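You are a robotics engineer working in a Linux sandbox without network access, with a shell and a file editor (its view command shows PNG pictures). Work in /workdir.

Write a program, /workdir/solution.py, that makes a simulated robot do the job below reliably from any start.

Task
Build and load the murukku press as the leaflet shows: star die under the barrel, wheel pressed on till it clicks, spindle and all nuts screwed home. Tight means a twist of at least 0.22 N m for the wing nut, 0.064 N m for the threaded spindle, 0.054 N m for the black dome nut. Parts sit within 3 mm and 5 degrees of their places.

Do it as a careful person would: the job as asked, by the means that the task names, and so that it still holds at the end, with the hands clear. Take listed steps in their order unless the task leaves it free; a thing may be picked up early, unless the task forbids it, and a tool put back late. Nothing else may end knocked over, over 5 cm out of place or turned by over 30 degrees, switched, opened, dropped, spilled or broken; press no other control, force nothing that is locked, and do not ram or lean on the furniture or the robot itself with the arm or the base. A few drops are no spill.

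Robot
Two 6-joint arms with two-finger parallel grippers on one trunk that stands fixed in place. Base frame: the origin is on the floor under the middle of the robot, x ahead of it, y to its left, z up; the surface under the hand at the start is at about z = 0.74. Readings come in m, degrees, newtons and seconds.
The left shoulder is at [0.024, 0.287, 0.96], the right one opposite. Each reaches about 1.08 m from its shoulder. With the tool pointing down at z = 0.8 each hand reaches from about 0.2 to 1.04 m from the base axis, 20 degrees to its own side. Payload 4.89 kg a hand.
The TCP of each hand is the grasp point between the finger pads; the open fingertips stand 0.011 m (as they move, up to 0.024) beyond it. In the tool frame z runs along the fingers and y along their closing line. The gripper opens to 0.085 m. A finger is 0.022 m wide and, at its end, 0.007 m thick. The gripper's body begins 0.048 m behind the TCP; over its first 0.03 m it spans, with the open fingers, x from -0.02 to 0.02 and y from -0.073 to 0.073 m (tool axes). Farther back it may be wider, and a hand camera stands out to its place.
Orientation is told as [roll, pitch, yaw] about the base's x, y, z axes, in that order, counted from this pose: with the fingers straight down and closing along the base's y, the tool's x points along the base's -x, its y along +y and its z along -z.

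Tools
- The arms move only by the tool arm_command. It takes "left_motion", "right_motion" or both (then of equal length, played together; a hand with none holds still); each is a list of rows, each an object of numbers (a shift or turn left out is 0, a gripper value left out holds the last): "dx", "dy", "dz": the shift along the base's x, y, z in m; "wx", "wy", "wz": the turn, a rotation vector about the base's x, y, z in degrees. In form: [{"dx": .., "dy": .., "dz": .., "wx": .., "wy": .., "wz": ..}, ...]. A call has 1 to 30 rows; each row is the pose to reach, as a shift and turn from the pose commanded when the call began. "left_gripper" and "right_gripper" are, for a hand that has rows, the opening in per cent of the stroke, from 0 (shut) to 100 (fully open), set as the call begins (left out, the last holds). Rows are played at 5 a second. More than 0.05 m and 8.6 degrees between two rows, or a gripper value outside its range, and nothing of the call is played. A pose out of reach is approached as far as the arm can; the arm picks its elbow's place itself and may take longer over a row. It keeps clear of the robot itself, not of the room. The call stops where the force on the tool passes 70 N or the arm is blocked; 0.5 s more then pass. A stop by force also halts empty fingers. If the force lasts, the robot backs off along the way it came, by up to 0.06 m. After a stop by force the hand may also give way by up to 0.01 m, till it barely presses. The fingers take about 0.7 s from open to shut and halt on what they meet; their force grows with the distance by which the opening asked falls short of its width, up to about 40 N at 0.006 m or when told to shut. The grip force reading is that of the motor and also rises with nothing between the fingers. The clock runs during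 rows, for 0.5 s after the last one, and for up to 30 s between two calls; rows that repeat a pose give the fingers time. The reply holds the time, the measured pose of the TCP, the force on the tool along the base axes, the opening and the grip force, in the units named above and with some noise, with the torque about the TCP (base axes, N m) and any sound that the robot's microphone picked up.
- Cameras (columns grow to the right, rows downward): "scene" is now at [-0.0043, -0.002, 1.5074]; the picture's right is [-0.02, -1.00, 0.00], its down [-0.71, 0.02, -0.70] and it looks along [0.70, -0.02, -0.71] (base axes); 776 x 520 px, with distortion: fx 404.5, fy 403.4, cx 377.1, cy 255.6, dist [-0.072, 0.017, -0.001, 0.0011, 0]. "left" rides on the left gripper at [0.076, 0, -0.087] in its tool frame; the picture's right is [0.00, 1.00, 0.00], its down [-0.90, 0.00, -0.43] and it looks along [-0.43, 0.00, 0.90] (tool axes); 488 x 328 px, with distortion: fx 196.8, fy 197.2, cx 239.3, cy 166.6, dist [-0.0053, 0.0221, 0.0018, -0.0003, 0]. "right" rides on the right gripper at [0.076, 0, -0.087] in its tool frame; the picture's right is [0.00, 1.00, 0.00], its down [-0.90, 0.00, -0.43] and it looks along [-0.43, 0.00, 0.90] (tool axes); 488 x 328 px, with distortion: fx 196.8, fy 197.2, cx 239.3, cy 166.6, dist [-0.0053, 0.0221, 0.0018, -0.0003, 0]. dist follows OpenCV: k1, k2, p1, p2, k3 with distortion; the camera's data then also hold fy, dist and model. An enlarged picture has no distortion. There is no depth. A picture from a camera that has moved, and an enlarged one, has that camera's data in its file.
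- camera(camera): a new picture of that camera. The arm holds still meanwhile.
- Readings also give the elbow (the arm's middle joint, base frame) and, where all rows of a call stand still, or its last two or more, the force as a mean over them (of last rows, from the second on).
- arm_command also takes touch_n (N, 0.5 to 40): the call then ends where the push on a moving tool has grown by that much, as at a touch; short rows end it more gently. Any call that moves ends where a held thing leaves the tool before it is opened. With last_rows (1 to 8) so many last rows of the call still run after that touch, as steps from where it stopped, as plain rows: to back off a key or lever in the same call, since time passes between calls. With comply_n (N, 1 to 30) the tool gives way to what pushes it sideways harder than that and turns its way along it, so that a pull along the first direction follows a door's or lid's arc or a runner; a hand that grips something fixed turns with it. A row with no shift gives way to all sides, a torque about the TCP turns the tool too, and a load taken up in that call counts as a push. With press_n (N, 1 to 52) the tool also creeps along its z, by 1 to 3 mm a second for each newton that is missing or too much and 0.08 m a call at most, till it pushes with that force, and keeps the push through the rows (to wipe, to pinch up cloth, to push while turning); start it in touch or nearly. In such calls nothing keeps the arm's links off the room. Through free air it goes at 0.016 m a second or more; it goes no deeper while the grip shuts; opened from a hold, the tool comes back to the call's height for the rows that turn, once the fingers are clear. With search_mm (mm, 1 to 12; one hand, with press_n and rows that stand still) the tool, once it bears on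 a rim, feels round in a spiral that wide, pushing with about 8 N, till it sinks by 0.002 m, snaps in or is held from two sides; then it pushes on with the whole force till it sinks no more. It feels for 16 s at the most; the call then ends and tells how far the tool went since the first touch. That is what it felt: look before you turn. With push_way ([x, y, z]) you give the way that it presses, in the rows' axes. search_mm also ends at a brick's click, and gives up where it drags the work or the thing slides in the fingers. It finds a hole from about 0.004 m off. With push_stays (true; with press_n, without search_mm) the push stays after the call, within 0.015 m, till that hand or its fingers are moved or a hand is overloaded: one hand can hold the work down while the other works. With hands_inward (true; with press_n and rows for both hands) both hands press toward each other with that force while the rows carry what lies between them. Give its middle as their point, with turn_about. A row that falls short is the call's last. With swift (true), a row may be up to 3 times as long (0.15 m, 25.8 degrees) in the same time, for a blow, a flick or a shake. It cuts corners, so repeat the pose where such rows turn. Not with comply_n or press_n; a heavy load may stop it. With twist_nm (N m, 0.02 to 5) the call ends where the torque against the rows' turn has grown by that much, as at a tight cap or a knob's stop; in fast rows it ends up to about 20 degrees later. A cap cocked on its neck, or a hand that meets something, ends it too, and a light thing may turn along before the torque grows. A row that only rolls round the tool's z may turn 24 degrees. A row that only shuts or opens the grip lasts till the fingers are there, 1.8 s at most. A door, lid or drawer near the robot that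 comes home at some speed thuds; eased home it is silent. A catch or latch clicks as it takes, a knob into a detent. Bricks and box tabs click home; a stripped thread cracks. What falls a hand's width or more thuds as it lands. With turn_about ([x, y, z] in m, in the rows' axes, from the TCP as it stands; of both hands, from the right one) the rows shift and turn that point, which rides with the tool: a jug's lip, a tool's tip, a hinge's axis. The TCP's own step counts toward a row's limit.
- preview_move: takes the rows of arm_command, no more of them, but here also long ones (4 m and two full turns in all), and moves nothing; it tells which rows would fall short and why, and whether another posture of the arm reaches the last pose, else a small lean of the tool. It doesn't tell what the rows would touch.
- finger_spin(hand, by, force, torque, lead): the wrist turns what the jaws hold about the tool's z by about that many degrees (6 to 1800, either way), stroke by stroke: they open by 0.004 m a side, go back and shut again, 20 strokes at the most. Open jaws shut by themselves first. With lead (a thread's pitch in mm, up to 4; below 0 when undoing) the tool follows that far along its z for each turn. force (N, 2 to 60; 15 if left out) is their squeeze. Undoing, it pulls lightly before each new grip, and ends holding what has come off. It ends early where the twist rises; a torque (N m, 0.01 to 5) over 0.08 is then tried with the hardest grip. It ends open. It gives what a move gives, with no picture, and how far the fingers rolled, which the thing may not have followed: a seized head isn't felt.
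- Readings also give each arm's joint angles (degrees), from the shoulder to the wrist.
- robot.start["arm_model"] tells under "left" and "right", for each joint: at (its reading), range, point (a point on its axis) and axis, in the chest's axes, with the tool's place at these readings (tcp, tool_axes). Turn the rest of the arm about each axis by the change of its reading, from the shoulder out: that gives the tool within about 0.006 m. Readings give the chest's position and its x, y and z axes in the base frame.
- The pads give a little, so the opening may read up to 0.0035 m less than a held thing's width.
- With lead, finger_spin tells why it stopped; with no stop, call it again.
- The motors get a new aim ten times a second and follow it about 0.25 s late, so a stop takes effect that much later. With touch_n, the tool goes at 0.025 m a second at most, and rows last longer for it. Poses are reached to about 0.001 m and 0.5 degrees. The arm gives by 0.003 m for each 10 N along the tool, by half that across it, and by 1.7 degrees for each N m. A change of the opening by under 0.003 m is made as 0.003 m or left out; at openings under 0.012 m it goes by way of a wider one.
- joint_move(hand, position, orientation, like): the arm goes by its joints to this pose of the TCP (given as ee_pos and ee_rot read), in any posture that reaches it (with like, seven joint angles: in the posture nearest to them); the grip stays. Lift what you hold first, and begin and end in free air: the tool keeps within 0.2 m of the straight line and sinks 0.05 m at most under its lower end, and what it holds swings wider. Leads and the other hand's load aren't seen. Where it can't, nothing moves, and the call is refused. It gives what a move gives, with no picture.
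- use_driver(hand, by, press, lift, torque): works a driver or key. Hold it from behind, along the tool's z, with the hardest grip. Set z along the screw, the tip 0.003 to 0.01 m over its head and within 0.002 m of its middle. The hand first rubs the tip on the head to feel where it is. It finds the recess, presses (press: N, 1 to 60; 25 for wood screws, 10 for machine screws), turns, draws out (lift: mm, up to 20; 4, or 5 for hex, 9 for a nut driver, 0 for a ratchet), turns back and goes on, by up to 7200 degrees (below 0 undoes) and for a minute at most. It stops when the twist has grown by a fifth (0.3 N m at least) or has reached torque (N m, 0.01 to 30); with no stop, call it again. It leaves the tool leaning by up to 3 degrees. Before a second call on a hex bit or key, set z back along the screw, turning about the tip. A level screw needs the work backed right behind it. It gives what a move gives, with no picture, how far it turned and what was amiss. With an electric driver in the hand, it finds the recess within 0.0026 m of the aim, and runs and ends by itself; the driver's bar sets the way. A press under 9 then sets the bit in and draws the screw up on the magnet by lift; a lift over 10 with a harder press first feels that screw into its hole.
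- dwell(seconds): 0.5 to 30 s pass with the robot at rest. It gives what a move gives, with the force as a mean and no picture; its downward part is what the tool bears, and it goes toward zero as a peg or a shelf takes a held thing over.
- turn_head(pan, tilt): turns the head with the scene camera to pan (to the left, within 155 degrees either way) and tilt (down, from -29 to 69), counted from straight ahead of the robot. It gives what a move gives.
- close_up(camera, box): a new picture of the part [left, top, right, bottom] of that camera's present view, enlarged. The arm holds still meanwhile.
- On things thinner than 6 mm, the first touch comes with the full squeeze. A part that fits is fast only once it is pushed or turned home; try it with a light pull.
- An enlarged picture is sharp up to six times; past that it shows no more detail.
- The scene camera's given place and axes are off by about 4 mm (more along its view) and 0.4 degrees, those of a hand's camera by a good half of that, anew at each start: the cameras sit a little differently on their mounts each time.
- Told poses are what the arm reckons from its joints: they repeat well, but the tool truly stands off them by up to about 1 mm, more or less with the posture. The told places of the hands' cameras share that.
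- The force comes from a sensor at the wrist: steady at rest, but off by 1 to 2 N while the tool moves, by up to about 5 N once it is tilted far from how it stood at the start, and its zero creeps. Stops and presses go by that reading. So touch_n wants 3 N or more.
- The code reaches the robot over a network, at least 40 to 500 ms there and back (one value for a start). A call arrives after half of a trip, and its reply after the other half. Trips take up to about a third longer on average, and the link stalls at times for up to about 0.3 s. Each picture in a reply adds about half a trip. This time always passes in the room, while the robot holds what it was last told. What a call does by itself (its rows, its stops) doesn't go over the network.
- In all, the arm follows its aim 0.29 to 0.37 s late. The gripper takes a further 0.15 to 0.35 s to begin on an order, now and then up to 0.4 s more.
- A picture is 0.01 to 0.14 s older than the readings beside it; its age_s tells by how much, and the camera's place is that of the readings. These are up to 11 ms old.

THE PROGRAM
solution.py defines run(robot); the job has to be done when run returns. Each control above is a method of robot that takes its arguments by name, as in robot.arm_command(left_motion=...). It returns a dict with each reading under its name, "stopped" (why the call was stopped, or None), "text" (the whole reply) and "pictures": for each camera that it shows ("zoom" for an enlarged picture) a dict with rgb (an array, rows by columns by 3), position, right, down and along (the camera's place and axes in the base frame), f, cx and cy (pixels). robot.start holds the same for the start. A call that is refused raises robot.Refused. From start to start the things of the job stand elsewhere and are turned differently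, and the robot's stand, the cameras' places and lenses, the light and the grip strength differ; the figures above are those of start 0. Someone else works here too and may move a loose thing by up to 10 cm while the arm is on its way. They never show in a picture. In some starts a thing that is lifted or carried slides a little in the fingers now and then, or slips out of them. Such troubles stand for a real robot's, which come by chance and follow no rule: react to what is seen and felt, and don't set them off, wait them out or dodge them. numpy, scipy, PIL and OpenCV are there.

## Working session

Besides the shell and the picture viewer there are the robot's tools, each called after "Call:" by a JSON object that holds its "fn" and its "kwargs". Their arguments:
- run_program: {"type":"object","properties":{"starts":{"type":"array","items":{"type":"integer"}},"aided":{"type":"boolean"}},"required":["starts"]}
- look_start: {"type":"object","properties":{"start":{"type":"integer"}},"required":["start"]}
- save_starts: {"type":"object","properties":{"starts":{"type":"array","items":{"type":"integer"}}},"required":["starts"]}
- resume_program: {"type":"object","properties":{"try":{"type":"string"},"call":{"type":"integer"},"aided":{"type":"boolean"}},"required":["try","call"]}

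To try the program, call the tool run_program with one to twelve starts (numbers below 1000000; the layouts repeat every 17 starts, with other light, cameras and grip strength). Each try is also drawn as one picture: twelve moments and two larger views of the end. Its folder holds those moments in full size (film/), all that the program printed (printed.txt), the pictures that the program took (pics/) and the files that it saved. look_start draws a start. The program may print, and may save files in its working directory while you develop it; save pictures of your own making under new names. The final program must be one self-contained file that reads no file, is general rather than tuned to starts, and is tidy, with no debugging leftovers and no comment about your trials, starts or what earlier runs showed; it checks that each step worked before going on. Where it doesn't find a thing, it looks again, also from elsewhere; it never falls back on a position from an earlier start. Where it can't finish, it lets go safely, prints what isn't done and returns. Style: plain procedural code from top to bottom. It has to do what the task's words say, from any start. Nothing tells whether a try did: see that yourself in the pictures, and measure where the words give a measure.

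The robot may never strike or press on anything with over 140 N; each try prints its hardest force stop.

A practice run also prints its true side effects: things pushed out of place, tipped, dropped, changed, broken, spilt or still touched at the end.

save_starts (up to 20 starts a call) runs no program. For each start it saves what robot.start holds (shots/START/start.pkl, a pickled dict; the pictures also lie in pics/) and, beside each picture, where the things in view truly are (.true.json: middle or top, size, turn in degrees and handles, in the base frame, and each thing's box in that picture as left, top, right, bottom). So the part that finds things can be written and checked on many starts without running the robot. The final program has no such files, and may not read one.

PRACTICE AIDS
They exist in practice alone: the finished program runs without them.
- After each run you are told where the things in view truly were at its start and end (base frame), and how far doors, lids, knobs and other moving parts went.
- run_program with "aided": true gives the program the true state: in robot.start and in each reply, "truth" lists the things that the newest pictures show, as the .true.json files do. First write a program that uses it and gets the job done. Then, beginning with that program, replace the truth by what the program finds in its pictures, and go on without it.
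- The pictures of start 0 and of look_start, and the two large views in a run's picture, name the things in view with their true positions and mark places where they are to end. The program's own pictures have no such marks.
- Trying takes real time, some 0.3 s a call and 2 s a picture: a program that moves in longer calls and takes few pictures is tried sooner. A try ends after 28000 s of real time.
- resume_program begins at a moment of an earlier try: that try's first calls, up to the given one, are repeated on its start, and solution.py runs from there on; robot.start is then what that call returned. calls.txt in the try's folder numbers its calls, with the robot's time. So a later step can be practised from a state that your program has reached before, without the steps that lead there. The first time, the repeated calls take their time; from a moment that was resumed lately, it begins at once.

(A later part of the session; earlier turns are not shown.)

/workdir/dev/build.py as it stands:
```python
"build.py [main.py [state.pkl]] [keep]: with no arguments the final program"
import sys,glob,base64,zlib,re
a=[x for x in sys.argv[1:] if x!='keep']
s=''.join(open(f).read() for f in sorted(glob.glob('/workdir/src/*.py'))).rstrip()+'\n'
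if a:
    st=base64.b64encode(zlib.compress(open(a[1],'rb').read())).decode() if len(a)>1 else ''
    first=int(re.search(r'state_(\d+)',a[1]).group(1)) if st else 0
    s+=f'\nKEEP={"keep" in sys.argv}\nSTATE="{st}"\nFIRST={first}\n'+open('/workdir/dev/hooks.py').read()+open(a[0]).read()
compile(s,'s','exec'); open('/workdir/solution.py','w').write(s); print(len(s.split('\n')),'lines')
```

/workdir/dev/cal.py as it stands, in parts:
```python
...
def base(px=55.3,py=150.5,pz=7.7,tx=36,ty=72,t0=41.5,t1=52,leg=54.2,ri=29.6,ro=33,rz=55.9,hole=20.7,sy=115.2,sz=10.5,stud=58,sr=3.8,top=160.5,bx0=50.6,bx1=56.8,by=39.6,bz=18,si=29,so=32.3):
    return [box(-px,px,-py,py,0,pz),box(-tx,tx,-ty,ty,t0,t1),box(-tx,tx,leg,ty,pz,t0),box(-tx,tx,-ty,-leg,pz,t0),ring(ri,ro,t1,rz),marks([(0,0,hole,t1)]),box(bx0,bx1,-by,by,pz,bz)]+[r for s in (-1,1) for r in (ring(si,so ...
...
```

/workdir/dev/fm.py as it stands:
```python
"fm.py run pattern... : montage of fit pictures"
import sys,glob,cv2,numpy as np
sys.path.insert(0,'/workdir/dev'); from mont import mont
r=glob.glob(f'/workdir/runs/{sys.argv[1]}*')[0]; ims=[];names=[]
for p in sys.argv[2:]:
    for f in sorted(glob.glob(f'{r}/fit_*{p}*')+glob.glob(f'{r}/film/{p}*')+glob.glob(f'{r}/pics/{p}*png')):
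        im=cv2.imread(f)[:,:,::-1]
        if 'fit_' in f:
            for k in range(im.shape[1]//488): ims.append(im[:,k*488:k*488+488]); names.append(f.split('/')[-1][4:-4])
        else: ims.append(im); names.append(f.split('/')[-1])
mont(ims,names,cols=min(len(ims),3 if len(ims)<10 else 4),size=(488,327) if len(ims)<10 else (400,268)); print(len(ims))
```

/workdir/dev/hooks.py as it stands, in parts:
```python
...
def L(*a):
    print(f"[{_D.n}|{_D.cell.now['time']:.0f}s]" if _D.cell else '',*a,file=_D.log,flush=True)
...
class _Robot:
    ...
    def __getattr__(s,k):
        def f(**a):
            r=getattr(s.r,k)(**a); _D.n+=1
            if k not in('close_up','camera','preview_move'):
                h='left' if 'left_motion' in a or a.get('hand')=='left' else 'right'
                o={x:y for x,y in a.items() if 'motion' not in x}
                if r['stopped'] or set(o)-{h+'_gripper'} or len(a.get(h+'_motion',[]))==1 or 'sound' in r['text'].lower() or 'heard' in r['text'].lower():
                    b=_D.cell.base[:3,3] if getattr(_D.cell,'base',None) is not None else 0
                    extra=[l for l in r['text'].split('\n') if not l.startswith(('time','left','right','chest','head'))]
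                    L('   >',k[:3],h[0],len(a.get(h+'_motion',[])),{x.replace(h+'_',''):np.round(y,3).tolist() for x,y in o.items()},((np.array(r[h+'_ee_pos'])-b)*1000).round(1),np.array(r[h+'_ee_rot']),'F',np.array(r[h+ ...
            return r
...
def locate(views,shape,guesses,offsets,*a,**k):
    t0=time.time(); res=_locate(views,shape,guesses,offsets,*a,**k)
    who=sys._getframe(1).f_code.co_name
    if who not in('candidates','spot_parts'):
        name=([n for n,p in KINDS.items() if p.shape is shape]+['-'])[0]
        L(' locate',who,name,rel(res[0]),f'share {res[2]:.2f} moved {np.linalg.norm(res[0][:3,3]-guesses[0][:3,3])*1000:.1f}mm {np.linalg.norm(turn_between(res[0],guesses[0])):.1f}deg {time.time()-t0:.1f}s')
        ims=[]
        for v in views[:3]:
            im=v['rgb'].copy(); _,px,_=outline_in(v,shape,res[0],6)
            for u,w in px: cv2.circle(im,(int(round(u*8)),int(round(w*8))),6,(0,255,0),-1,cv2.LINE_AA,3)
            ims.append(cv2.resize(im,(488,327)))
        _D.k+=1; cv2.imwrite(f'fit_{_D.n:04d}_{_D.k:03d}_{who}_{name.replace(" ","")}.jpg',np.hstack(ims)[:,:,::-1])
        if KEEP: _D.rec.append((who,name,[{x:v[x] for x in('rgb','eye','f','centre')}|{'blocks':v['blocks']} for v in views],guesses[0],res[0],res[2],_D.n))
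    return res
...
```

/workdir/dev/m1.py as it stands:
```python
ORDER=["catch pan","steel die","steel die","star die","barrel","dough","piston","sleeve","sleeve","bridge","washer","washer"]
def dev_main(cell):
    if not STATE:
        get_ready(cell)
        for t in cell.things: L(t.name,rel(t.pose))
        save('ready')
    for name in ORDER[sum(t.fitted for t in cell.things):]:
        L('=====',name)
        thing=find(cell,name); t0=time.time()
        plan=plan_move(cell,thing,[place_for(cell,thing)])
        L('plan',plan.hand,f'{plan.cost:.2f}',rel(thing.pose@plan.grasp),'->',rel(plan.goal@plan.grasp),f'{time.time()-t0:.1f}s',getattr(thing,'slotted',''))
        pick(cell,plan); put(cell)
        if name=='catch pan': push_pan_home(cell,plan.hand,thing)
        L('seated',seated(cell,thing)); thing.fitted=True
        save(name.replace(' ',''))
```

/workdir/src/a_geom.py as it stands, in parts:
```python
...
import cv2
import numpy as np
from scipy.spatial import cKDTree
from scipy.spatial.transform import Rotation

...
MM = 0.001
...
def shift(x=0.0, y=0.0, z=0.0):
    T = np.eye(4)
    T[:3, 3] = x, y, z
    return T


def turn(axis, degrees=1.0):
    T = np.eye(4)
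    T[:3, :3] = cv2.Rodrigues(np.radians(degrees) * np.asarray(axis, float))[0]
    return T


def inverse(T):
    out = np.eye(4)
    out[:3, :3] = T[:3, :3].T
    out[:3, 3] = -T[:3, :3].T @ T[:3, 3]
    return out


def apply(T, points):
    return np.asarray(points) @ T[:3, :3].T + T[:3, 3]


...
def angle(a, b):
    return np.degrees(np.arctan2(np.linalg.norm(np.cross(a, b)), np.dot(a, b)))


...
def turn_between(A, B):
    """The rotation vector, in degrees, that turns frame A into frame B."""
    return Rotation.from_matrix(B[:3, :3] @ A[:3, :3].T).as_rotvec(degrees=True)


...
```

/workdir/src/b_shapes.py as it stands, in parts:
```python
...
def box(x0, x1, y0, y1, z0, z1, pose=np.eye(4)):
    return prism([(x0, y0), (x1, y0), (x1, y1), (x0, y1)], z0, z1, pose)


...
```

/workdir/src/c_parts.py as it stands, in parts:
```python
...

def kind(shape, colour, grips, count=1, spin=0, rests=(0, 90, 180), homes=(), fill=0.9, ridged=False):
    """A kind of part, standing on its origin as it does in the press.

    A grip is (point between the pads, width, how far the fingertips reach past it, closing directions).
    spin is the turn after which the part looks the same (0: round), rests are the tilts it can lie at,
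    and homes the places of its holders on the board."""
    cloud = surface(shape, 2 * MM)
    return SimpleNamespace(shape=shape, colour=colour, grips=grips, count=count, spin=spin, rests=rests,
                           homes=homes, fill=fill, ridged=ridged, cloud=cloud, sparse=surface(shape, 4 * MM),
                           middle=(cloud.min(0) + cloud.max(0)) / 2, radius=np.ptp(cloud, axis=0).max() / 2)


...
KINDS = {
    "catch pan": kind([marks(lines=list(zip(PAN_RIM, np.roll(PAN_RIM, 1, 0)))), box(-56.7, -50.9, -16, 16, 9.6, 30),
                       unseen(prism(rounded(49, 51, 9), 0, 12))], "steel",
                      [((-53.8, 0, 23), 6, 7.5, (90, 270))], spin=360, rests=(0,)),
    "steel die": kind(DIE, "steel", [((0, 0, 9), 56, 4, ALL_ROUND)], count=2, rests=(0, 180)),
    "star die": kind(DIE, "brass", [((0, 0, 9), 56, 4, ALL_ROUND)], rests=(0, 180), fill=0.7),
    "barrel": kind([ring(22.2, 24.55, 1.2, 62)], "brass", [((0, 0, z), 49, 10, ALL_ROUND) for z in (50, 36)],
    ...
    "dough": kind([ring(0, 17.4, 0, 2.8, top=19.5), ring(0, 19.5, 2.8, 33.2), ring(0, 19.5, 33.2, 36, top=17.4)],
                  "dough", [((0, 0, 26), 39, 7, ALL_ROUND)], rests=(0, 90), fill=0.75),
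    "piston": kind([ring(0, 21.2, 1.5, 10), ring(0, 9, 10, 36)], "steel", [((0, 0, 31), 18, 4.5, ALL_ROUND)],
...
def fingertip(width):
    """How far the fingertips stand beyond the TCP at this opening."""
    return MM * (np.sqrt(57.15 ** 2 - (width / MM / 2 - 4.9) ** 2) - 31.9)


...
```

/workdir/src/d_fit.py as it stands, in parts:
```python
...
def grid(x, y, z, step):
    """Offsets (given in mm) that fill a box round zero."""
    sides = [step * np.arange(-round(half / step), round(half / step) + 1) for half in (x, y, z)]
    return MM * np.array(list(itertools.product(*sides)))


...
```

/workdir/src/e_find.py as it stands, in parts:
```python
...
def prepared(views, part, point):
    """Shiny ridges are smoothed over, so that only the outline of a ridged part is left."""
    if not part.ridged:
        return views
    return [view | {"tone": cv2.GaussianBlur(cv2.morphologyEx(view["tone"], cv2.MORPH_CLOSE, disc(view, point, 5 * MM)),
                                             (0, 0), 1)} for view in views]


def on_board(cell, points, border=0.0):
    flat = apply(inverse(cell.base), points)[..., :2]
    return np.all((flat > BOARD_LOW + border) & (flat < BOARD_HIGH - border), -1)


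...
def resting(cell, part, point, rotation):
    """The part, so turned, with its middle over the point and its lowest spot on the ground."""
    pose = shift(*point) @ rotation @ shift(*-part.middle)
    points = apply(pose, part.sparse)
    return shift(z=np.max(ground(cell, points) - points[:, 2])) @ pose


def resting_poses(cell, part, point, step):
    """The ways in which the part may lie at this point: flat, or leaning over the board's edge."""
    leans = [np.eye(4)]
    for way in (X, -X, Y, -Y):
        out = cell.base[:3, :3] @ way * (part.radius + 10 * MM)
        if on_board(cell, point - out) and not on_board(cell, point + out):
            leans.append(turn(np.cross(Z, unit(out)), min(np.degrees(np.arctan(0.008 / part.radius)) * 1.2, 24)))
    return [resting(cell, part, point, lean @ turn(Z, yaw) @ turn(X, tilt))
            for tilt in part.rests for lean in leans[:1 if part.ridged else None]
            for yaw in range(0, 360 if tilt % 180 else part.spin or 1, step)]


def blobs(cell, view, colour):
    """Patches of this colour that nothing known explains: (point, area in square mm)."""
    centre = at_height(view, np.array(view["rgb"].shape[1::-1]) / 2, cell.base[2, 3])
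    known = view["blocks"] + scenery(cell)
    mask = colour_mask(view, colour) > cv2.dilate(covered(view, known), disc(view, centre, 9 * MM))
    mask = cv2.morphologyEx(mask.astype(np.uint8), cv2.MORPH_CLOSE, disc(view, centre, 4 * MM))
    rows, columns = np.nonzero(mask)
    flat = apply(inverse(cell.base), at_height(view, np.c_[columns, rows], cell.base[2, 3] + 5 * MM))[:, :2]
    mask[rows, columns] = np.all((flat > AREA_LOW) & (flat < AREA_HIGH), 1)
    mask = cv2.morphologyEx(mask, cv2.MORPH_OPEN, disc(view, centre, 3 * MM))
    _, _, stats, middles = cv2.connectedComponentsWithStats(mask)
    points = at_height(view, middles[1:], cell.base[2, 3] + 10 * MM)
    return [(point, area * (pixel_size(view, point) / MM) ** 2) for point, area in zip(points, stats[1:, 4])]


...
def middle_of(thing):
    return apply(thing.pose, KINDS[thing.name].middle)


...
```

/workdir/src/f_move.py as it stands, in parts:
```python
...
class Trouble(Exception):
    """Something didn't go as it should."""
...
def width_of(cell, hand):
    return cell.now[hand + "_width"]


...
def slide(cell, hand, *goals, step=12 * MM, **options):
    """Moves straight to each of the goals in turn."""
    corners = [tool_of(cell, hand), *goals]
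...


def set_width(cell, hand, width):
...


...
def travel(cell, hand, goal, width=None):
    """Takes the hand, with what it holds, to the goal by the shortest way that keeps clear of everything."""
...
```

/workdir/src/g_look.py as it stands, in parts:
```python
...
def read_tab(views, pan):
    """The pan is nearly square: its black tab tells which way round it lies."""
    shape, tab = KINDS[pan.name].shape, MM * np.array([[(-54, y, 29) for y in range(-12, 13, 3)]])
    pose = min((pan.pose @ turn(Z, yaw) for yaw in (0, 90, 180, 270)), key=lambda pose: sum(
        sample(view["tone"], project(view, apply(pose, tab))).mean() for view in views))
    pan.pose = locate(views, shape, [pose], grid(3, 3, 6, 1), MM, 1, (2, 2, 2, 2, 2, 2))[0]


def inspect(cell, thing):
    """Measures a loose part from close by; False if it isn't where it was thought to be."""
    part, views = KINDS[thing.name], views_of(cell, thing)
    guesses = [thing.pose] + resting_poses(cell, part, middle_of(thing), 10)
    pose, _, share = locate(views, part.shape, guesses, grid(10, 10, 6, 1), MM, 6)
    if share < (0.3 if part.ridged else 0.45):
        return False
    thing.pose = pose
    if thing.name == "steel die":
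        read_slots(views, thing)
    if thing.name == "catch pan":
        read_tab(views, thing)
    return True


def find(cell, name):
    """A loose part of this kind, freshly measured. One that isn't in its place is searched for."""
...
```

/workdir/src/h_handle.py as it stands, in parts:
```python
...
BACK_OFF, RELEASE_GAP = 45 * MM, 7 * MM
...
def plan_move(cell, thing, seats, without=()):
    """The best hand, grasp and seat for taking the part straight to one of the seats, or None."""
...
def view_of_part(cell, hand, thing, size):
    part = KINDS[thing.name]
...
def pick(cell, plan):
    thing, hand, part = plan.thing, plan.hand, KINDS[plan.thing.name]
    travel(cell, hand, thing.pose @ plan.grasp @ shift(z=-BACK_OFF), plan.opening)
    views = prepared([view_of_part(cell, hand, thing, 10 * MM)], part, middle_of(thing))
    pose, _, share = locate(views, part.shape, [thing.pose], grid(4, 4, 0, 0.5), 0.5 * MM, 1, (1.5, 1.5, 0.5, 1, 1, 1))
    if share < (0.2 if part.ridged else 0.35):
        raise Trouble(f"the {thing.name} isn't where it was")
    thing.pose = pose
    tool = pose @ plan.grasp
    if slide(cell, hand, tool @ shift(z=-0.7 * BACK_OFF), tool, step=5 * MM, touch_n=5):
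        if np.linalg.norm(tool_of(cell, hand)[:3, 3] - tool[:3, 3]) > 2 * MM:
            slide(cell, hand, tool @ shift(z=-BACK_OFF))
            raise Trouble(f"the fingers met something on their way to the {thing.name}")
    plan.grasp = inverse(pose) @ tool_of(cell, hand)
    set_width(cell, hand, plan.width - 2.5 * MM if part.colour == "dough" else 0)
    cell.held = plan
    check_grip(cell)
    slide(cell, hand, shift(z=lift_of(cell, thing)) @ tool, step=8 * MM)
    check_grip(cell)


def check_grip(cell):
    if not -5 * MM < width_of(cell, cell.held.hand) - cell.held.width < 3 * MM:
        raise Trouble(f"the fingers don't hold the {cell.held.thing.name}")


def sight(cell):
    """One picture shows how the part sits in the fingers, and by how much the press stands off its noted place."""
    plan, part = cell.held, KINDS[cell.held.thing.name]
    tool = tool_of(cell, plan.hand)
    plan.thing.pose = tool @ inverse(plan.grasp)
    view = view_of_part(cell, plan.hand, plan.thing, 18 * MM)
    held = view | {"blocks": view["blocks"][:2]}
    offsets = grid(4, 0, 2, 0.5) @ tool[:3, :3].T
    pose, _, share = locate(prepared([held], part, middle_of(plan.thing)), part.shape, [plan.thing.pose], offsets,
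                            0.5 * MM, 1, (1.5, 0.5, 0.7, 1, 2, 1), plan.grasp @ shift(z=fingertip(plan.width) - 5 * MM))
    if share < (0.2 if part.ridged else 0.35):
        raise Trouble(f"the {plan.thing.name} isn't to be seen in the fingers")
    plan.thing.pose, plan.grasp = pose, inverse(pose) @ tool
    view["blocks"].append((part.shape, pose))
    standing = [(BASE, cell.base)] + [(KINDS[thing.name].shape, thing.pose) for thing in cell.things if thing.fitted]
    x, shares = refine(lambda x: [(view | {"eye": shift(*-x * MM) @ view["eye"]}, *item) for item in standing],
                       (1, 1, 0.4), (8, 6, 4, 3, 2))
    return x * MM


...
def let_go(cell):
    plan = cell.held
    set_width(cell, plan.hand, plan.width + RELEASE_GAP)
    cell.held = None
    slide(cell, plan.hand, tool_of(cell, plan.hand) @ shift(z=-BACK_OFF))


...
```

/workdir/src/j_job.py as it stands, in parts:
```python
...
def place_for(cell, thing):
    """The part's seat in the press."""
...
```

View /workdir/v/m.png

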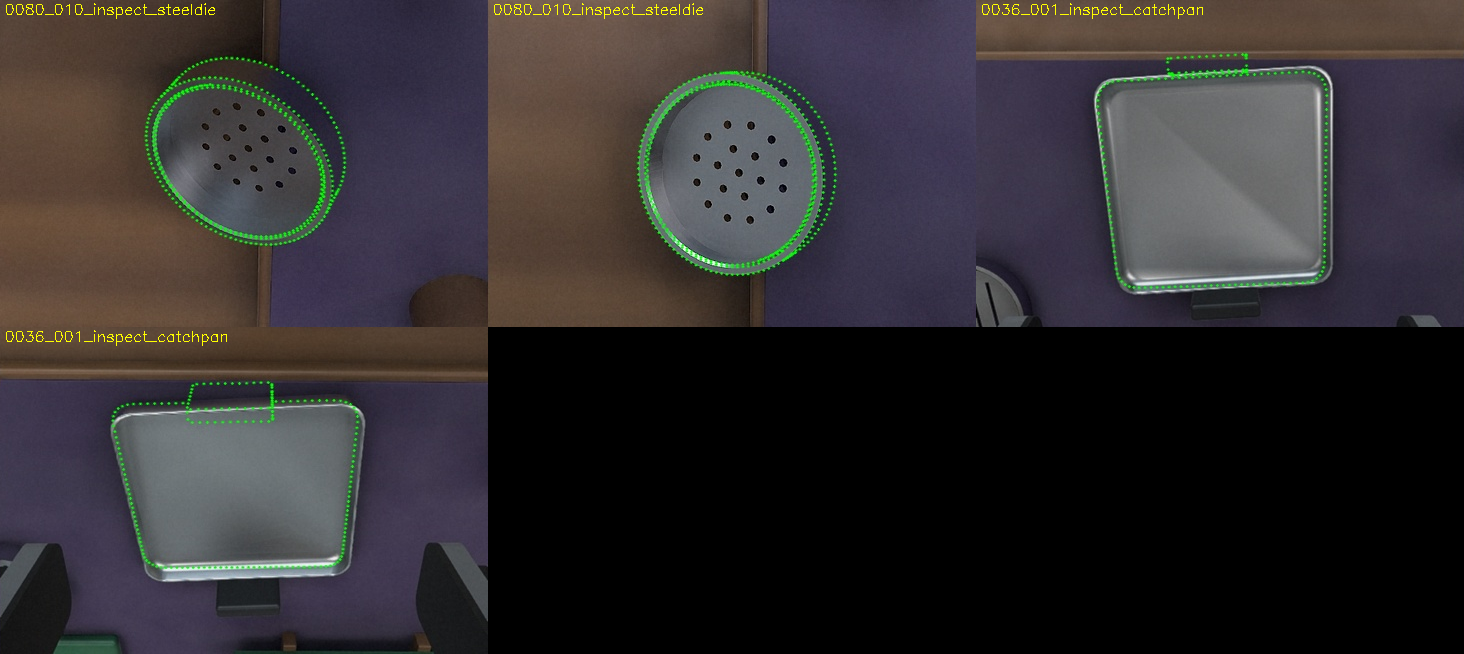

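```bash
cd /workdir && python3 - <<'E'
p='src/c_parts.py'; s=open(p).read()
s=s.replace('box(-56.7, -50.9, -16, 16, 9.6, 30)','box(-58, -50.2, -16, 16, 9.6, 30)').replace('[((-53.8, 0, 23), 6, 7.5, (90, 270))]','[((-54, 0, 23), 8, 7.5, (90, 270))]')
s=s.replace('count=2, rests=(0, 180)),\n    "star die"','count=2, rests=(0,)),\n    "star die"').replace('ALL_ROUND)], rests=(0, 180), fill=0.7)','ALL_ROUND)], rests=(0,), fill=0.7)')
open(p,'w').write(s)
p='src/e_find.py'; s=open(p).read()
a=s.index('def resting_poses'); b=s.index('def blobs')
s=s[:a]+'''def resting_poses(cell, part, point, step):
    """The ways in which the part may lie at this point: flat, or leaning over the board's edge."""
    outs = [out for out in np.array([X, -X, Y, -Y]) @ cell.base[:3, :3].T
            if on_board(cell, point - part.radius * out) and not on_board(cell, point + 12 * MM * out)]
    poses = []
    for tilt in part.rests:
        for yaw in range(0, 360 if tilt % 180 else part.spin or 1, step):
            rotation = turn(Z, yaw) @ turn(X, tilt)
            poses.append(resting(cell, part, point, rotation))
            for out in outs:
                beyond = next(spot for spot in point + MM * np.outer(range(0, 20, 2), out)
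                              if not on_board(cell, spot - 3 * MM * out))
                leaning = [resting(cell, part, beyond, turn(np.cross(Z, out), lean) @ rotation) for lean in range(6, 30, 2)]
                poses.append(min(leaning, key=lambda pose: apply(pose, part.middle)[2]))
    return poses


'''+s[b:]
open(p,'w').write(s)
p='src/g_look.py'; s=open(p).read()
s=s.replace('''    guesses = [thing.pose] + resting_poses(cell, part, middle_of(thing), 10)
    pose, _, share = locate(views, part.shape, guesses, grid(10, 10, 6, 1), MM, 6)
''','''    guesses = resting_poses(cell, part, middle_of(thing), 6)
    pose, _, share = locate(views, part.shape, guesses, grid(10, 10, 2, 1), MM, 6, (3, 3, 0.7, 2, 2, 5))
''')
s=s.replace("    pan.pose = locate(views, shape, [pose], grid(3, 3, 6, 1), MM, 1, (2, 2, 2, 2, 2, 2))[0]","    pan.pose = locate(views, shape, [pose], grid(3, 3, 2, 1), MM, 1, (2, 2, 1, 1, 1, 2))[0]")
open(p,'w').write(s)
E
ls runs/010_start0/*.pkl; python3 dev/build.py dev/m1.py runs/010_start0/state_0075_steeldie.pkl keep
```

```text
runs/010_start0/rec.pkl
runs/010_start0/state_0056_catchpan.pkl
runs/010_start0/state_0075_steeldie.pkl
1355 lines
```

Call:
{"fn": "resume_program", "kwargs": {"try": "010_start0", "call": 75}}

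```text
start 0: the program ran to its end; ended at 303 s after 69 calls; force stops 0; side effects: none; picture: runs/011_start0/film.png
truly, at the start (base frame, m): catch pan middle [0.639, 0.227, 0.767], turned 93.0 degrees; brass star die middle [0.596, -0.018, 0.758], turned -88.0 degrees; spare steel die middle [0.699, 0.103, 0.758], turned 6.0 degrees; spare steel die middle [0.793, -0.435, 0.756], turned 137.0 degrees; brass barrel middle [0.775, 0.423, 0.783], turned -137.0 degrees; dough log middle [0.604, 0.371, 0.77], turned -42.0 degrees; piston middle [0.904, 0.127, 0.77], turned -93.0 degrees; green bridge bar middle [0.765, 0.295, 0.773], turned -90.0 degrees; pillar sleeve middle [0.865, -0.21, 0.794], turned -90.0 degrees; thick washer middle [0.785, -0.21, 0.763], turned -90.0 degrees; pillar sleeve middle [0.865, -0.265, 0.794], turned -90.0 degrees; thick washer middle [0.785, -0.265, 0.763], turned -90.0 degrees; wing nut middle [0.601, -0.318, 0.76], turned 54.0 degrees; wing nut middle [0.718, -0.395, 0.76], turned -171.0 degrees; threaded spindle middle [0.856, -0.307, 0.763], turned -17.0 degrees; red hand wheel middle [0.597, -0.182, 0.761], turned -10.0 degrees
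truly, at the end (base frame, m): catch pan middle [0.802, -0.001, 0.775], turned -90.0 degrees; brass star die middle [0.805, -0.001, 0.81], turned -89.0 degrees; spare steel die middle [0.805, 0.116, 0.766], turned 89.0 degrees; spare steel die middle [0.805, -0.116, 0.766], turned 169.0 degrees; brass barrel middle [0.805, 0.0, 0.838], turned -137.0 degrees; dough log middle [0.605, 0.375, 0.77], turned -52.0 degrees; piston middle [0.904, 0.127, 0.77], turned -93.0 degrees; green bridge bar middle [0.765, 0.295, 0.773], turned -90.0 degrees; pillar sleeve middle [0.865, -0.21, 0.794], turned -90.0 degrees; thick washer middle [0.785, -0.21, 0.763], turned -90.0 degrees; pillar sleeve middle [0.865, -0.265, 0.794], turned -90.0 degrees; thick washer middle [0.785, -0.265, 0.763], turned -90.0 degrees; wing nut middle [0.601, -0.318, 0.76], turned 54.0 degrees; wing nut middle [0.718, -0.395, 0.76], turned -171.0 degrees; threaded spindle middle [0.856, -0.307, 0.763], turned -17.0 degrees; red hand wheel middle [0.597, -0.182, 0.761], turned -10.0 degrees
ath>.Trouble: the arm was stopped on its way (stopped in row 1 (left hand): the held thing left the tool; the commanded pose is now the measured one)
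```

```bash
cd /workdir && dev/lg 011 | grep -v "touch_n': 5"; python3 dev/fm.py 011 _sight_b _dough seated_b
```

```text
[75|162s] ===== steel die
[80|172s] locate inspect steel die [ -12. -432.9 -2.2] tilt 22.9 dir -88 yaw 1 share 0.61 moved 1.8mm 22.9deg 0.2s
[80|172s] plan right 0.62 [ -11.6 -442.7 21.2] tilt 157.1 dir 92 yaw 85 -> [ 0. -115.5 33.3] tilt 180.0 dir -75 yaw 120 1.6s False
[82|178s] locate pick steel die [ -11.9 -432.7 -1.8] tilt 23.6 dir -89 yaw -47 share 0.64 moved 0.4mm 0.8deg 0.1s
[84|182s] > arm r 1 {'gripper': 0.0} [ -11. -442.7 20.9] [ -2.6 23.4 -95.4] F [0.1 0.9 1.2] T [-0.21 0. 0.04] w 55.5 39.8 
[87|190s] locate sight steel die [ 1.4 -117.7 42.7] tilt 1.0 dir 157 yaw -15 share 0.45 moved 3.4mm 1.1deg 0.0s
[89|192s] > arm r 5 {'touch_n': 4} [ -0.3 -113.7 36.3] [ -0.9 1. -59.8] F [ 0.2 0.2 -0.2] T [-0.04 0.03 0.02] w 55.5 39.6 
[90|194s] > arm r 1 {'gripper': 73.515} [ -0.3 -113.6 36.3] [ -1.1 0.5 -59.8] F [0.1 0.2 0.5] T [-0.06 0.01 0.01] w 62.8 0.0 
[95|205s] locate seated steel die [ -0. -116.2 7.6] tilt 0.1 dir -167 yaw -15 share 0.73 moved 0.8mm 0.1deg 0.1s
[95|205s] seated True
[95|205s] ===== star die
[99|211s] locate inspect steel die [-208.9 -17.9 -0.4] tilt 0.1 dir 159 yaw -0 share 0.73 moved 1.4mm 0.1deg 0.1s
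[99|211s] plan right 0.72 [-209. -17.9 25. ] tilt 179.9 dir -21 yaw -120 -> [ 0. 0. 77.4] tilt 180.0 dir -75 yaw -120 3.8s 
[101|218s] locate pick steel die [-208.9 -18.2 -0.2] tilt 0.3 dir -103 yaw -0 share 0.73 moved 0.3mm 0.4deg 0.1s
[103|222s] > arm r 1 {'gripper': 0.0} [-208.8 -18.3 25.5] [ 0.1 -0.4 59.9] F [0.1 0.3 0.8] T [-0.06 0.02 0.02] w 56.0 38.7 
[106|230s] locate sight steel die [ 0.7 -0.1 89.4] tilt 0.3 dir 177 yaw -0 share 0.67 moved 1.6mm 0.5deg 0.0s
[108|232s] > arm r 5 {'touch_n': 4} [-0.2 -0.9 79.2] [ 0.4 0.4 59.9] F [ 0.1 -0.1 -0.3] T [-0.01 0.01 0.01] w 56.0 39.5 
[109|234s] > arm r 1 {'gripper': 73.515} [-0.2 -0.9 79.3] [ 0.4 0.4 59.9] F [ 0.3 -0.1 0.6] T [0. 0.04 0.01] w 62.8 0.0 
[114|244s] locate seated steel die [ 0.3 -0.7 51.9] tilt 0.2 dir 133 yaw -0 share 0.77 moved 0.8mm 0.2deg 0.1s
[114|244s] seated True
[114|244s] ===== barrel
[119|255s] locate inspect barrel [-30.3 423.2 0.6] tilt 0.1 dir -136 yaw -0 share 0.67 moved 1.9mm 0.1deg 1.5s
[119|255s] plan left 0.00 [-30.4 423.1 62.3] tilt 179.9 dir 44 yaw 135 -> [ 0.3 -0.7 116.8] tilt 180.0 dir -75 yaw 135 0.3s 
[121|259s] locate pick barrel [-29.9 422.8 0.7] tilt 0.1 dir 126 yaw -0 share 0.60 moved 0.6mm 0.1deg 0.0s
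[123|263s] > arm l 1 {'gripper': 0.0} [-29.9 422.9 62.2] [ -0.1 -0.2 -44.6] F [-0.5 0.1 0.9] T [-0.03 -0.08 0.02] w 49.2 39.8 
[126|273s] locate sight barrel [ 0.4 -0.8 97.6] tilt 0.9 dir -84 yaw -0 share 0.68 moved 1.6mm 0.7deg 0.0s
[128|276s] > arm l 7 {'touch_n': 4} [ -0.2 0. 117.8] [ -0.3 -1. -44.6] F [-0.1 0.1 -0.5] T [ 0. -0.06 0. ] w 49.2 40.0 stopped in row 7 (left hand): the force on the tool changed by as much as was asked; the commanded pose now lie
[129|278s] > arm l 1 {'gripper': 65.202} [ -0.2 0. 117.8] [ -0.3 -1. -44.6] F [0. 0.2 1. ] T [-0.05 -0.02 0.01] w 55.5 0.0 
[134|286s] locate seated barrel [-0.4 0.3 55.3] tilt 0.4 dir -11 yaw -0 share 0.74 moved 1.2mm 0.4deg 0.1s
[134|286s] seated True
[134|286s] ===== dough
[138|291s] locate inspect dough [-201.1 371.2 0.1] tilt 0.2 dir 161 yaw 0 share 0.73 moved 0.9mm 0.1deg 1.1s
[138|291s] plan left 0.47 [-201.2 371.2 42.5] tilt 179.8 dir -19 yaw 165 -> [-0.2 0.2 97.4] tilt 180.0 dir -75 yaw 165 1.9s 
[140|296s] locate pick dough [-200.9 371.1 0. ] tilt 0.3 dir 165 yaw 0 share 0.66 moved 0.3mm 0.2deg 0.1s
[142|299s] > arm l 1 {'gripper': 42.522} [-201.2 370.4 43.1] [ 0.3 -0.3 -15. ] F [-0.3 0.1 1.4] T [-0.02 -0.02 0.01] w 36.0 1.5 
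[144|302s] > arm l 21 {} [-201. 371.7 90.4] [ -0.2 -0.5 -15. ] F [-0.7 0.1 -0.6] T [ 0.01 -0.1 -0.02] w 35.6 0.0 stopped in row 1 (left hand): the held thing left the tool; the commanded pose is now the measured one
[144|303s] Traceback (most recent call last):
 File "solution.py", line 1336, in run
 File "solution.py", line 1351, in dev_main
 File "solution.py", line 1209, in put
 File "solution.py", line 1200, in bring
 File "solution.py", line 824, in travel
<run_path>.Trouble: the arm was stopped on its way (stopped in row 1 (left hand): the held thing left the tool; the commanded pose is now the measured one)

6
```

View /workdir/v/m.png

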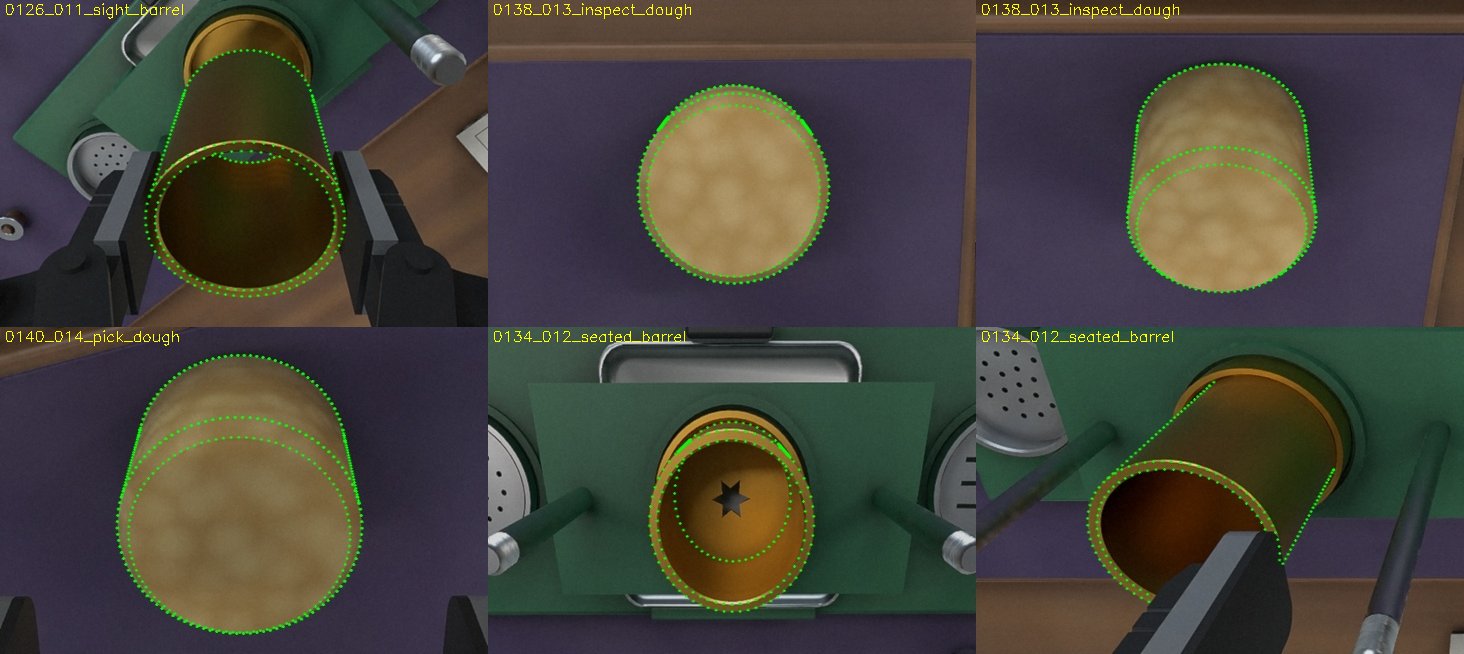

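```bash
cd /workdir && cat > dev/x1.py <<'E'
def dev_main(cell):
    thing=find(cell,'dough'); plan=plan_move(cell,thing,[place_for(cell,thing)]); hand=plan.hand
    tool=thing.pose@plan.grasp
    travel(cell,hand,tool@shift(z=-BACK_OFF),plan.opening)
    slide(cell,hand,tool@shift(z=3*MM))
    for w in (42,39,36,33,30,27):
        set_width(cell,hand,w*MM); cell.now=cell.robot.dwell(seconds=2)
        L(w,cell.now[hand+'_width'],cell.now[hand+'_grasp_force'])
        view_of_part(cell,hand,thing,10*MM)
        if cell.now[hand+'_grasp_force']>4.5: break
    slide(cell,hand,shift(z=0.02)@tool)
    for i in range(4):
        cell.now=cell.robot.dwell(seconds=4); L(cell.now[hand+'_width'],cell.now[hand+'_grasp_force'],cell.now[hand+'_force'])
    view_of_part(cell,hand,thing,10*MM)
    slide(cell,hand,tool@shift(z=3*MM)); set_width(cell,hand,0.06); view_of_part(cell,hand,thing,10*MM)
E
python3 dev/build.py dev/x1.py runs/011_start0/state_0134_barrel.pkl
```

```text
1355 lines
```

Call:
{"fn": "resume_program", "kwargs": {"try": "011_start0", "call": 134}}

```text
start 0: the program ran to its end; ended at 341 s after 30 calls; force stops 0; side effects: none; picture: runs/012_start0/film.png
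truly, at the start (base frame, m): catch pan middle [0.639, 0.227, 0.767], turned 93.0 degrees; brass star die middle [0.596, -0.018, 0.758], turned -88.0 degrees; spare steel die middle [0.699, 0.103, 0.758], turned 6.0 degrees; spare steel die middle [0.793, -0.435, 0.756], turned 137.0 degrees; brass barrel middle [0.775, 0.423, 0.783], turned -137.0 degrees; dough log middle [0.604, 0.371, 0.77], turned -42.0 degrees; piston middle [0.904, 0.127, 0.77], turned -93.0 degrees; green bridge bar middle [0.765, 0.295, 0.773], turned -90.0 degrees; pillar sleeve middle [0.865, -0.21, 0.794], turned -90.0 degrees; thick washer middle [0.785, -0.21, 0.763], turned -90.0 degrees; pillar sleeve middle [0.865, -0.265, 0.794], turned -90.0 degrees; thick washer middle [0.785, -0.265, 0.763], turned -90.0 degrees; wing nut middle [0.601, -0.318, 0.76], turned 54.0 degrees; wing nut middle [0.718, -0.395, 0.76], turned -171.0 degrees; threaded spindle middle [0.856, -0.307, 0.763], turned -17.0 degrees; red hand wheel middle [0.597, -0.182, 0.761], turned -10.0 degrees
truly, at the end (base frame, m): catch pan middle [0.802, -0.001, 0.775], turned -90.0 degrees; brass star die middle [0.805, 0.0, 0.81], turned -92.0 degrees; spare steel die middle [0.805, 0.116, 0.766], turned 89.0 degrees; spare steel die middle [0.805, -0.116, 0.766], turned 169.0 degrees; brass barrel middle [0.805, 0.0, 0.838], turned -137.0 degrees; dough log middle [0.605, 0.371, 0.77], turned -43.0 degrees; piston middle [0.904, 0.127, 0.77], turned -93.0 degrees; green bridge bar middle [0.765, 0.295, 0.773], turned -90.0 degrees; pillar sleeve middle [0.865, -0.21, 0.794], turned -90.0 degrees; thick washer middle [0.785, -0.21, 0.763], turned -90.0 degrees; pillar sleeve middle [0.865, -0.265, 0.794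], turned -90.0 degrees; thick washer middle [0.785, -0.265, 0.763], turned -90.0 degrees; wing nut middle [0.601, -0.318, 0.76], turned 54.0 degrees; wing nut middle [0.718, -0.395, 0.76], turned -171.0 degrees; threaded spindle middle [0.856, -0.307, 0.763], turned -17.0 degrees; red hand wheel middle [0.597, -0.182, 0.761], turned -10.0 degrees
```

```bash
cd /workdir && dev/lg 012 | grep -v "> dwe"; ls runs/012_start0/pics
```

```text
[138|291s] locate inspect dough [-201.1 371.2 0. ] tilt 0.2 dir -163 yaw -0 share 0.74 moved 0.8mm 0.2deg 1.2s
[141|298s] > arm l 1 {'gripper': 48.661} [-201.5 371.5 39.8] [ 0. -0.4 -14.9] F [-0.3 0. 0.5] T [ 0. -0.05 0.03] w 41.3 0.0 
[142|302s] 42 0.0413 0.0
[144|302s] > arm l 1 {'gripper': 45.312} [-201.6 371.5 39.9] [ 0. -0.4 -14.9] F [-0.7 0. 0.8] T [-0.02 -0.09 0.03] w 38.4 0.8 
[145|306s] 39 0.0384 0.4
[147|306s] > arm l 1 {'gripper': 41.964} [-201.5 371.5 40.2] [ 0. -0.4 -14.9] F [-0.3 -0.2 1.4] T [ 0.04 -0.06 0.02] w 35.2 1.7 
[148|310s] 36 0.0352 1.7
[150|310s] > arm l 1 {'gripper': 38.616} [-201.5 371.5 40.2] [ 0. -0.4 -14.9] F [-0.7 0.2 3.2] T [-0.03 -0.06 0.03] w 33.2 3.9 
[151|314s] 33 0.0332 3.4
[153|314s] > arm l 1 {'gripper': 35.268} [-201.5 371.5 40.3] [ 0. -0.4 -14.9] F [-0.8 0.2 3.9] T [-0.02 -0.05 0.01] w 31.6 7.0 
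[154|318s] 30 0.0316 6.4
[157|324s] 0.0312 6.8 [-0.5, 0.0, -0.7]
[158|329s] 0.0312 7.0 [-0.4, 0.1, -0.5]
[159|333s] 0.0312 6.8 [-0.7, 0.0, -0.4]
[160|338s] 0.0312 6.5 [-0.6, 0.0, -0.7]
[163|339s] > arm l 1 {'gripper': 69.952} [-200.9 370.6 39.6] [ 0.2 -0.1 -15.2] F [-0.8 0.1 0.5] T [-0.03 -0.12 0.02] w 59.6 0.1 
166_zoom.json
166_zoom.png
168_zoom.json
168_zoom.png
170_zoom.json
170_zoom.png
176_zoom.json
176_zoom.png
179_zoom.json
179_zoom.png
182_zoom.json
182_zoom.png
186_zoom.json
186_zoom.png
189_zoom.json
189_zoom.png
196_zoom.json
196_zoom.png
199_zoom.json
199_zoom.png
```

```bash
cd /workdir && python3 dev/fm.py 012 176 186 189 196 199
```

```text
5
```

View /workdir/v/m.png

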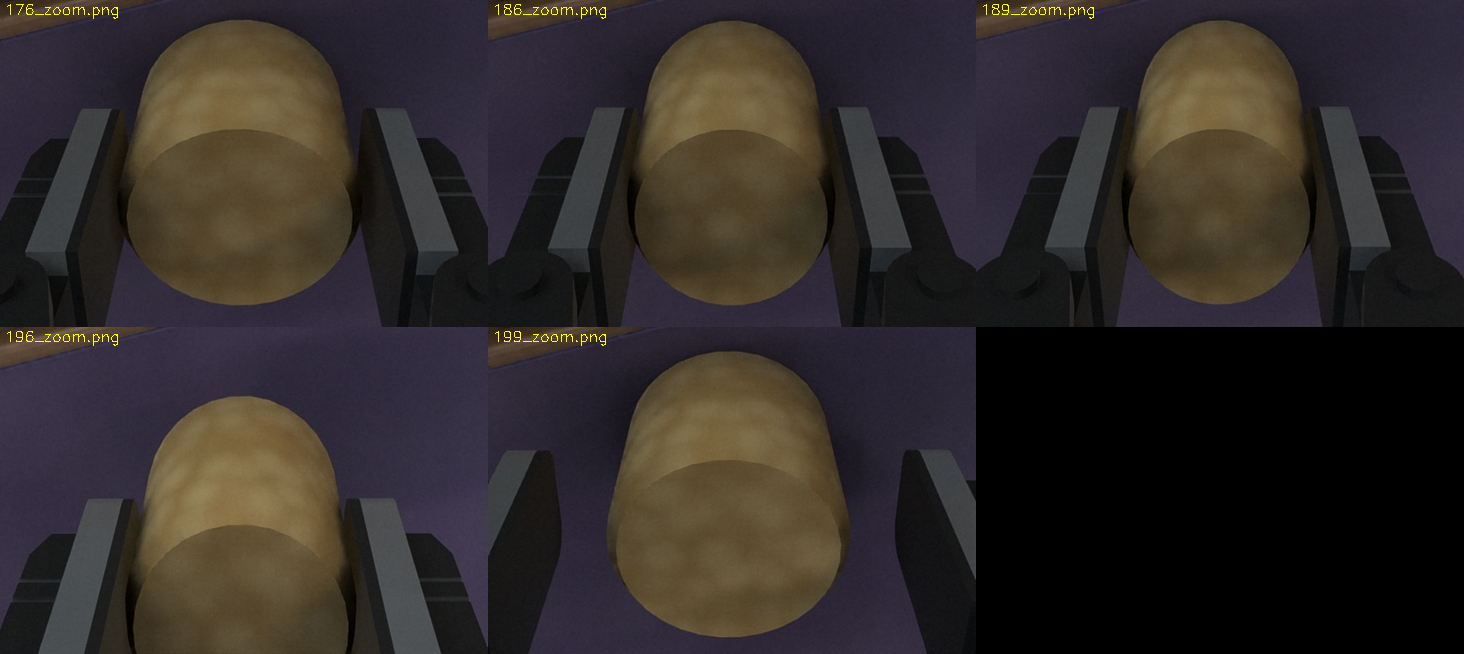

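```bash
cd /workdir && python3 - <<'E'
p='src/c_parts.py'; s=open(p).read()
s=s.replace('fill=0.9, ridged=False):','fill=0.9, ridged=False, give=0):').replace('homes=homes, fill=fill, ridged=ridged, cloud','homes=homes, fill=fill, ridged=ridged, give=give * MM, cloud').replace('rests=(0, 90), fill=0.75),','rests=(0, 90), fill=0.75, give=7),')
open(p,'w').write(s)
p='src/h_handle.py'; s=open(p).read()
s=s.replace('plan.width - 2.5 * MM if part.colour == "dough" else 0)','plan.width - part.give if part.give else 0)')
s=s.replace('''    if not -5 * MM < width_of(cell, cell.held.hand) - cell.held.width < 3 * MM:
        raise Trouble(f"the fingers don't hold the {cell.held.thing.name}")''','''    plan = cell.held
    surplus = width_of(cell, plan.hand) - plan.width + KINDS[plan.thing.name].give
    if not -5 * MM < surplus < 3 * MM or cell.now[plan.hand + "_grasp_force"] < 1.5:
        raise Trouble(f"the fingers don't hold the {plan.thing.name}")''')
open(p,'w').write(s)
p='dev/hooks.py'; s=open(p).read()
s=s.replace("name=([n for n,p in KINDS.items() if p.shape is shape]+['-'])[0]","name=([n for n,p in KINDS.items() if p.shape is shape]+['-'])[0].replace('steel ','')")
s=s.replace("' '.join(extra)[:260])","' '.join(extra).replace('the force on the tool changed by as much as was asked','TOUCH').split('; the commanded pose')[0][:400] if 'search_mm' not in a and 'press_n' not in a else ' '.join(extra)[:500])")
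open(p,'w').write(s)
E
python3 dev/build.py dev/m1.py runs/011_start0/state_0134_barrel.pkl
```

```text
1357 lines
```

Call:
{"fn": "resume_program", "kwargs": {"try": "011_start0", "call": 134}}

```text
start 0: the program ran to its end; ended at 308 s after 11 calls; force stops 0; side effects: murukku dough is still touched; picture: runs/013_start0/film.png
truly, at the start (base frame, m): catch pan middle [0.639, 0.227, 0.767], turned 93.0 degrees; brass star die middle [0.596, -0.018, 0.758], turned -88.0 degrees; spare steel die middle [0.699, 0.103, 0.758], turned 6.0 degrees; spare steel die middle [0.793, -0.435, 0.756], turned 137.0 degrees; brass barrel middle [0.775, 0.423, 0.783], turned -137.0 degrees; dough log middle [0.604, 0.371, 0.77], turned -42.0 degrees; piston middle [0.904, 0.127, 0.77], turned -93.0 degrees; green bridge bar middle [0.765, 0.295, 0.773], turned -90.0 degrees; pillar sleeve middle [0.865, -0.21, 0.794], turned -90.0 degrees; thick washer middle [0.785, -0.21, 0.763], turned -90.0 degrees; pillar sleeve middle [0.865, -0.265, 0.794], turned -90.0 degrees; thick washer middle [0.785, -0.265, 0.763], turned -90.0 degrees; wing nut middle [0.601, -0.318, 0.76], turned 54.0 degrees; wing nut middle [0.718, -0.395, 0.76], turned -171.0 degrees; threaded spindle middle [0.856, -0.307, 0.763], turned -17.0 degrees; red hand wheel middle [0.597, -0.182, 0.761], turned -10.0 degrees
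truly, at the end (base frame, m): catch pan middle [0.802, -0.001, 0.775], turned -90.0 degrees; brass star die middle [0.805, 0.0, 0.81], turned -92.0 degrees; spare steel die middle [0.805, 0.116, 0.766], turned 89.0 degrees; spare steel die middle [0.805, -0.116, 0.766], turned 169.0 degrees; brass barrel middle [0.805, 0.0, 0.838], turned -137.0 degrees; dough log middle [0.805, 0.001, 0.921], turned -42.0 degrees; piston middle [0.904, 0.127, 0.77], turned -93.0 degrees; green bridge bar middle [0.765, 0.295, 0.773], turned -90.0 degrees; pillar sleeve middle [0.865, -0.21, 0.794], turned -90.0 degrees; thick washer middle [0.785, -0.21, 0.763], turned -90.0 degrees; pillar sleeve middle [0.865, -0.265, 0.794], turned -90.0 degrees; thick washer middle [0.785, -0.265, 0.763], turned -90.0 degrees; wing nut middle [0.601, -0.318, 0.76], turned 54.0 degrees; wing nut middle [0.718, -0.395, 0.76], turned -171.0 degrees; threaded spindle middle [0.856, -0.307, 0.763], turned -17.0 degrees; red hand wheel middle [0.597, -0.182, 0.761], turned -10.0 degrees
4, in sight
    raise Trouble(f"the {plan.thing.name} isn't to be seen in the fingers")
<run_path>.Trouble: the dough isn't to be seen in the fingers
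```

```bash
cd /workdir && W=400 dev/lg 013 | grep -v "touch_n': 5"
```

```text
[134|286s] ===== dough
[138|291s] locate inspect dough [-201. 371.4 0.4] tilt 0.6 dir -128 yaw 0 share 0.67 moved 1.2mm 0.6deg 1.2s
[138|291s] plan left 0.47 [-201.3 371. 42.8] tilt 179.4 dir 52 yaw 165 -> [-0.2 0.2 97.4] tilt 180.0 dir -75 yaw 165 2.0s 
[140|296s] locate pick dough [-200.8 371.2 0.3] tilt 0.5 dir 169 yaw 0 share 0.65 moved 0.3mm 0.6deg 0.1s
[142|299s] > arm l 1 {'gripper': 37.5} [-200.7 371.2 43.7] [ -0.2 -0.5 -14.9] F [-0.5 -0.1 3.8] T [0. 0.03 0.01] w 31.6 6.0 
[145|308s] locate sight dough [ 1.4 -0.1 150.6] tilt 0.2 dir -171 yaw 0 share 0.20 moved 2.7mm 0.2deg 0.0s
[145|308s] Traceback (most recent call last):
 File "solution.py", line 1338, in run
 File "solution.py", line 1353, in dev_main
 File "solution.py", line 1211, in put
 File "solution.py", line 1204, in bring
 File "solution.py", line 1164, in sight
<run_path>.Trouble: the dough isn't to be seen in the fingers
```

```bash
cd /workdir && python3 - <<'E'
p='src/c_parts.py'; s=open(p).read()
s=s.replace('give=7)','give=6.5)')
open(p,'w').write(s)
p='src/a_geom.py'; s=open(p).read()
a=s.index('def inverse(T)'); b=s.index('def apply(')
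s=s[:a]+s[b:]
s=s.replace('import numpy as np\n','import numpy as np\nfrom numpy.linalg import inv as inverse\n')
open(p,'w').write(s)
p='src/h_handle.py'; s=open(p).read()
s=s.replace('''    pose, _, share = locate(prepared([held], part, middle_of(plan.thing)), part.shape, [plan.thing.pose], offsets,
                            0.5 * MM, 1, (1.5, 0.5, 0.7, 1, 2, 1), plan.grasp @ shift(z=fingertip(plan.width) - 5 * MM))
''','''    squash = tool @ np.diag([1, 1 - part.give / plan.width, 1, 1]) @ inverse(tool)
    pose, _, share = locate(prepared([held], part, middle_of(plan.thing)), part.shape, [squash @ plan.thing.pose],
                            offsets, 0.5 * MM, 1, (1.5, 0.5, 0.7, 1, 2, 1),
                            plan.grasp @ shift(z=fingertip(plan.width) - 5 * MM))
    pose = inverse(squash) @ pose
''')
open(p,'w').write(s)
p='dev/hooks.py'; s=open(p).read()
s=s.replace("{np.linalg.norm(turn_between(res[0],guesses[0])):.1f}deg","{angle(res[0][:3,2],guesses[0][:3,2]):.1f}deg")
open(p,'w').write(s)
E
python3 dev/build.py dev/m1.py runs/011_start0/state_0134_barrel.pkl
```

```text
1354 lines
```

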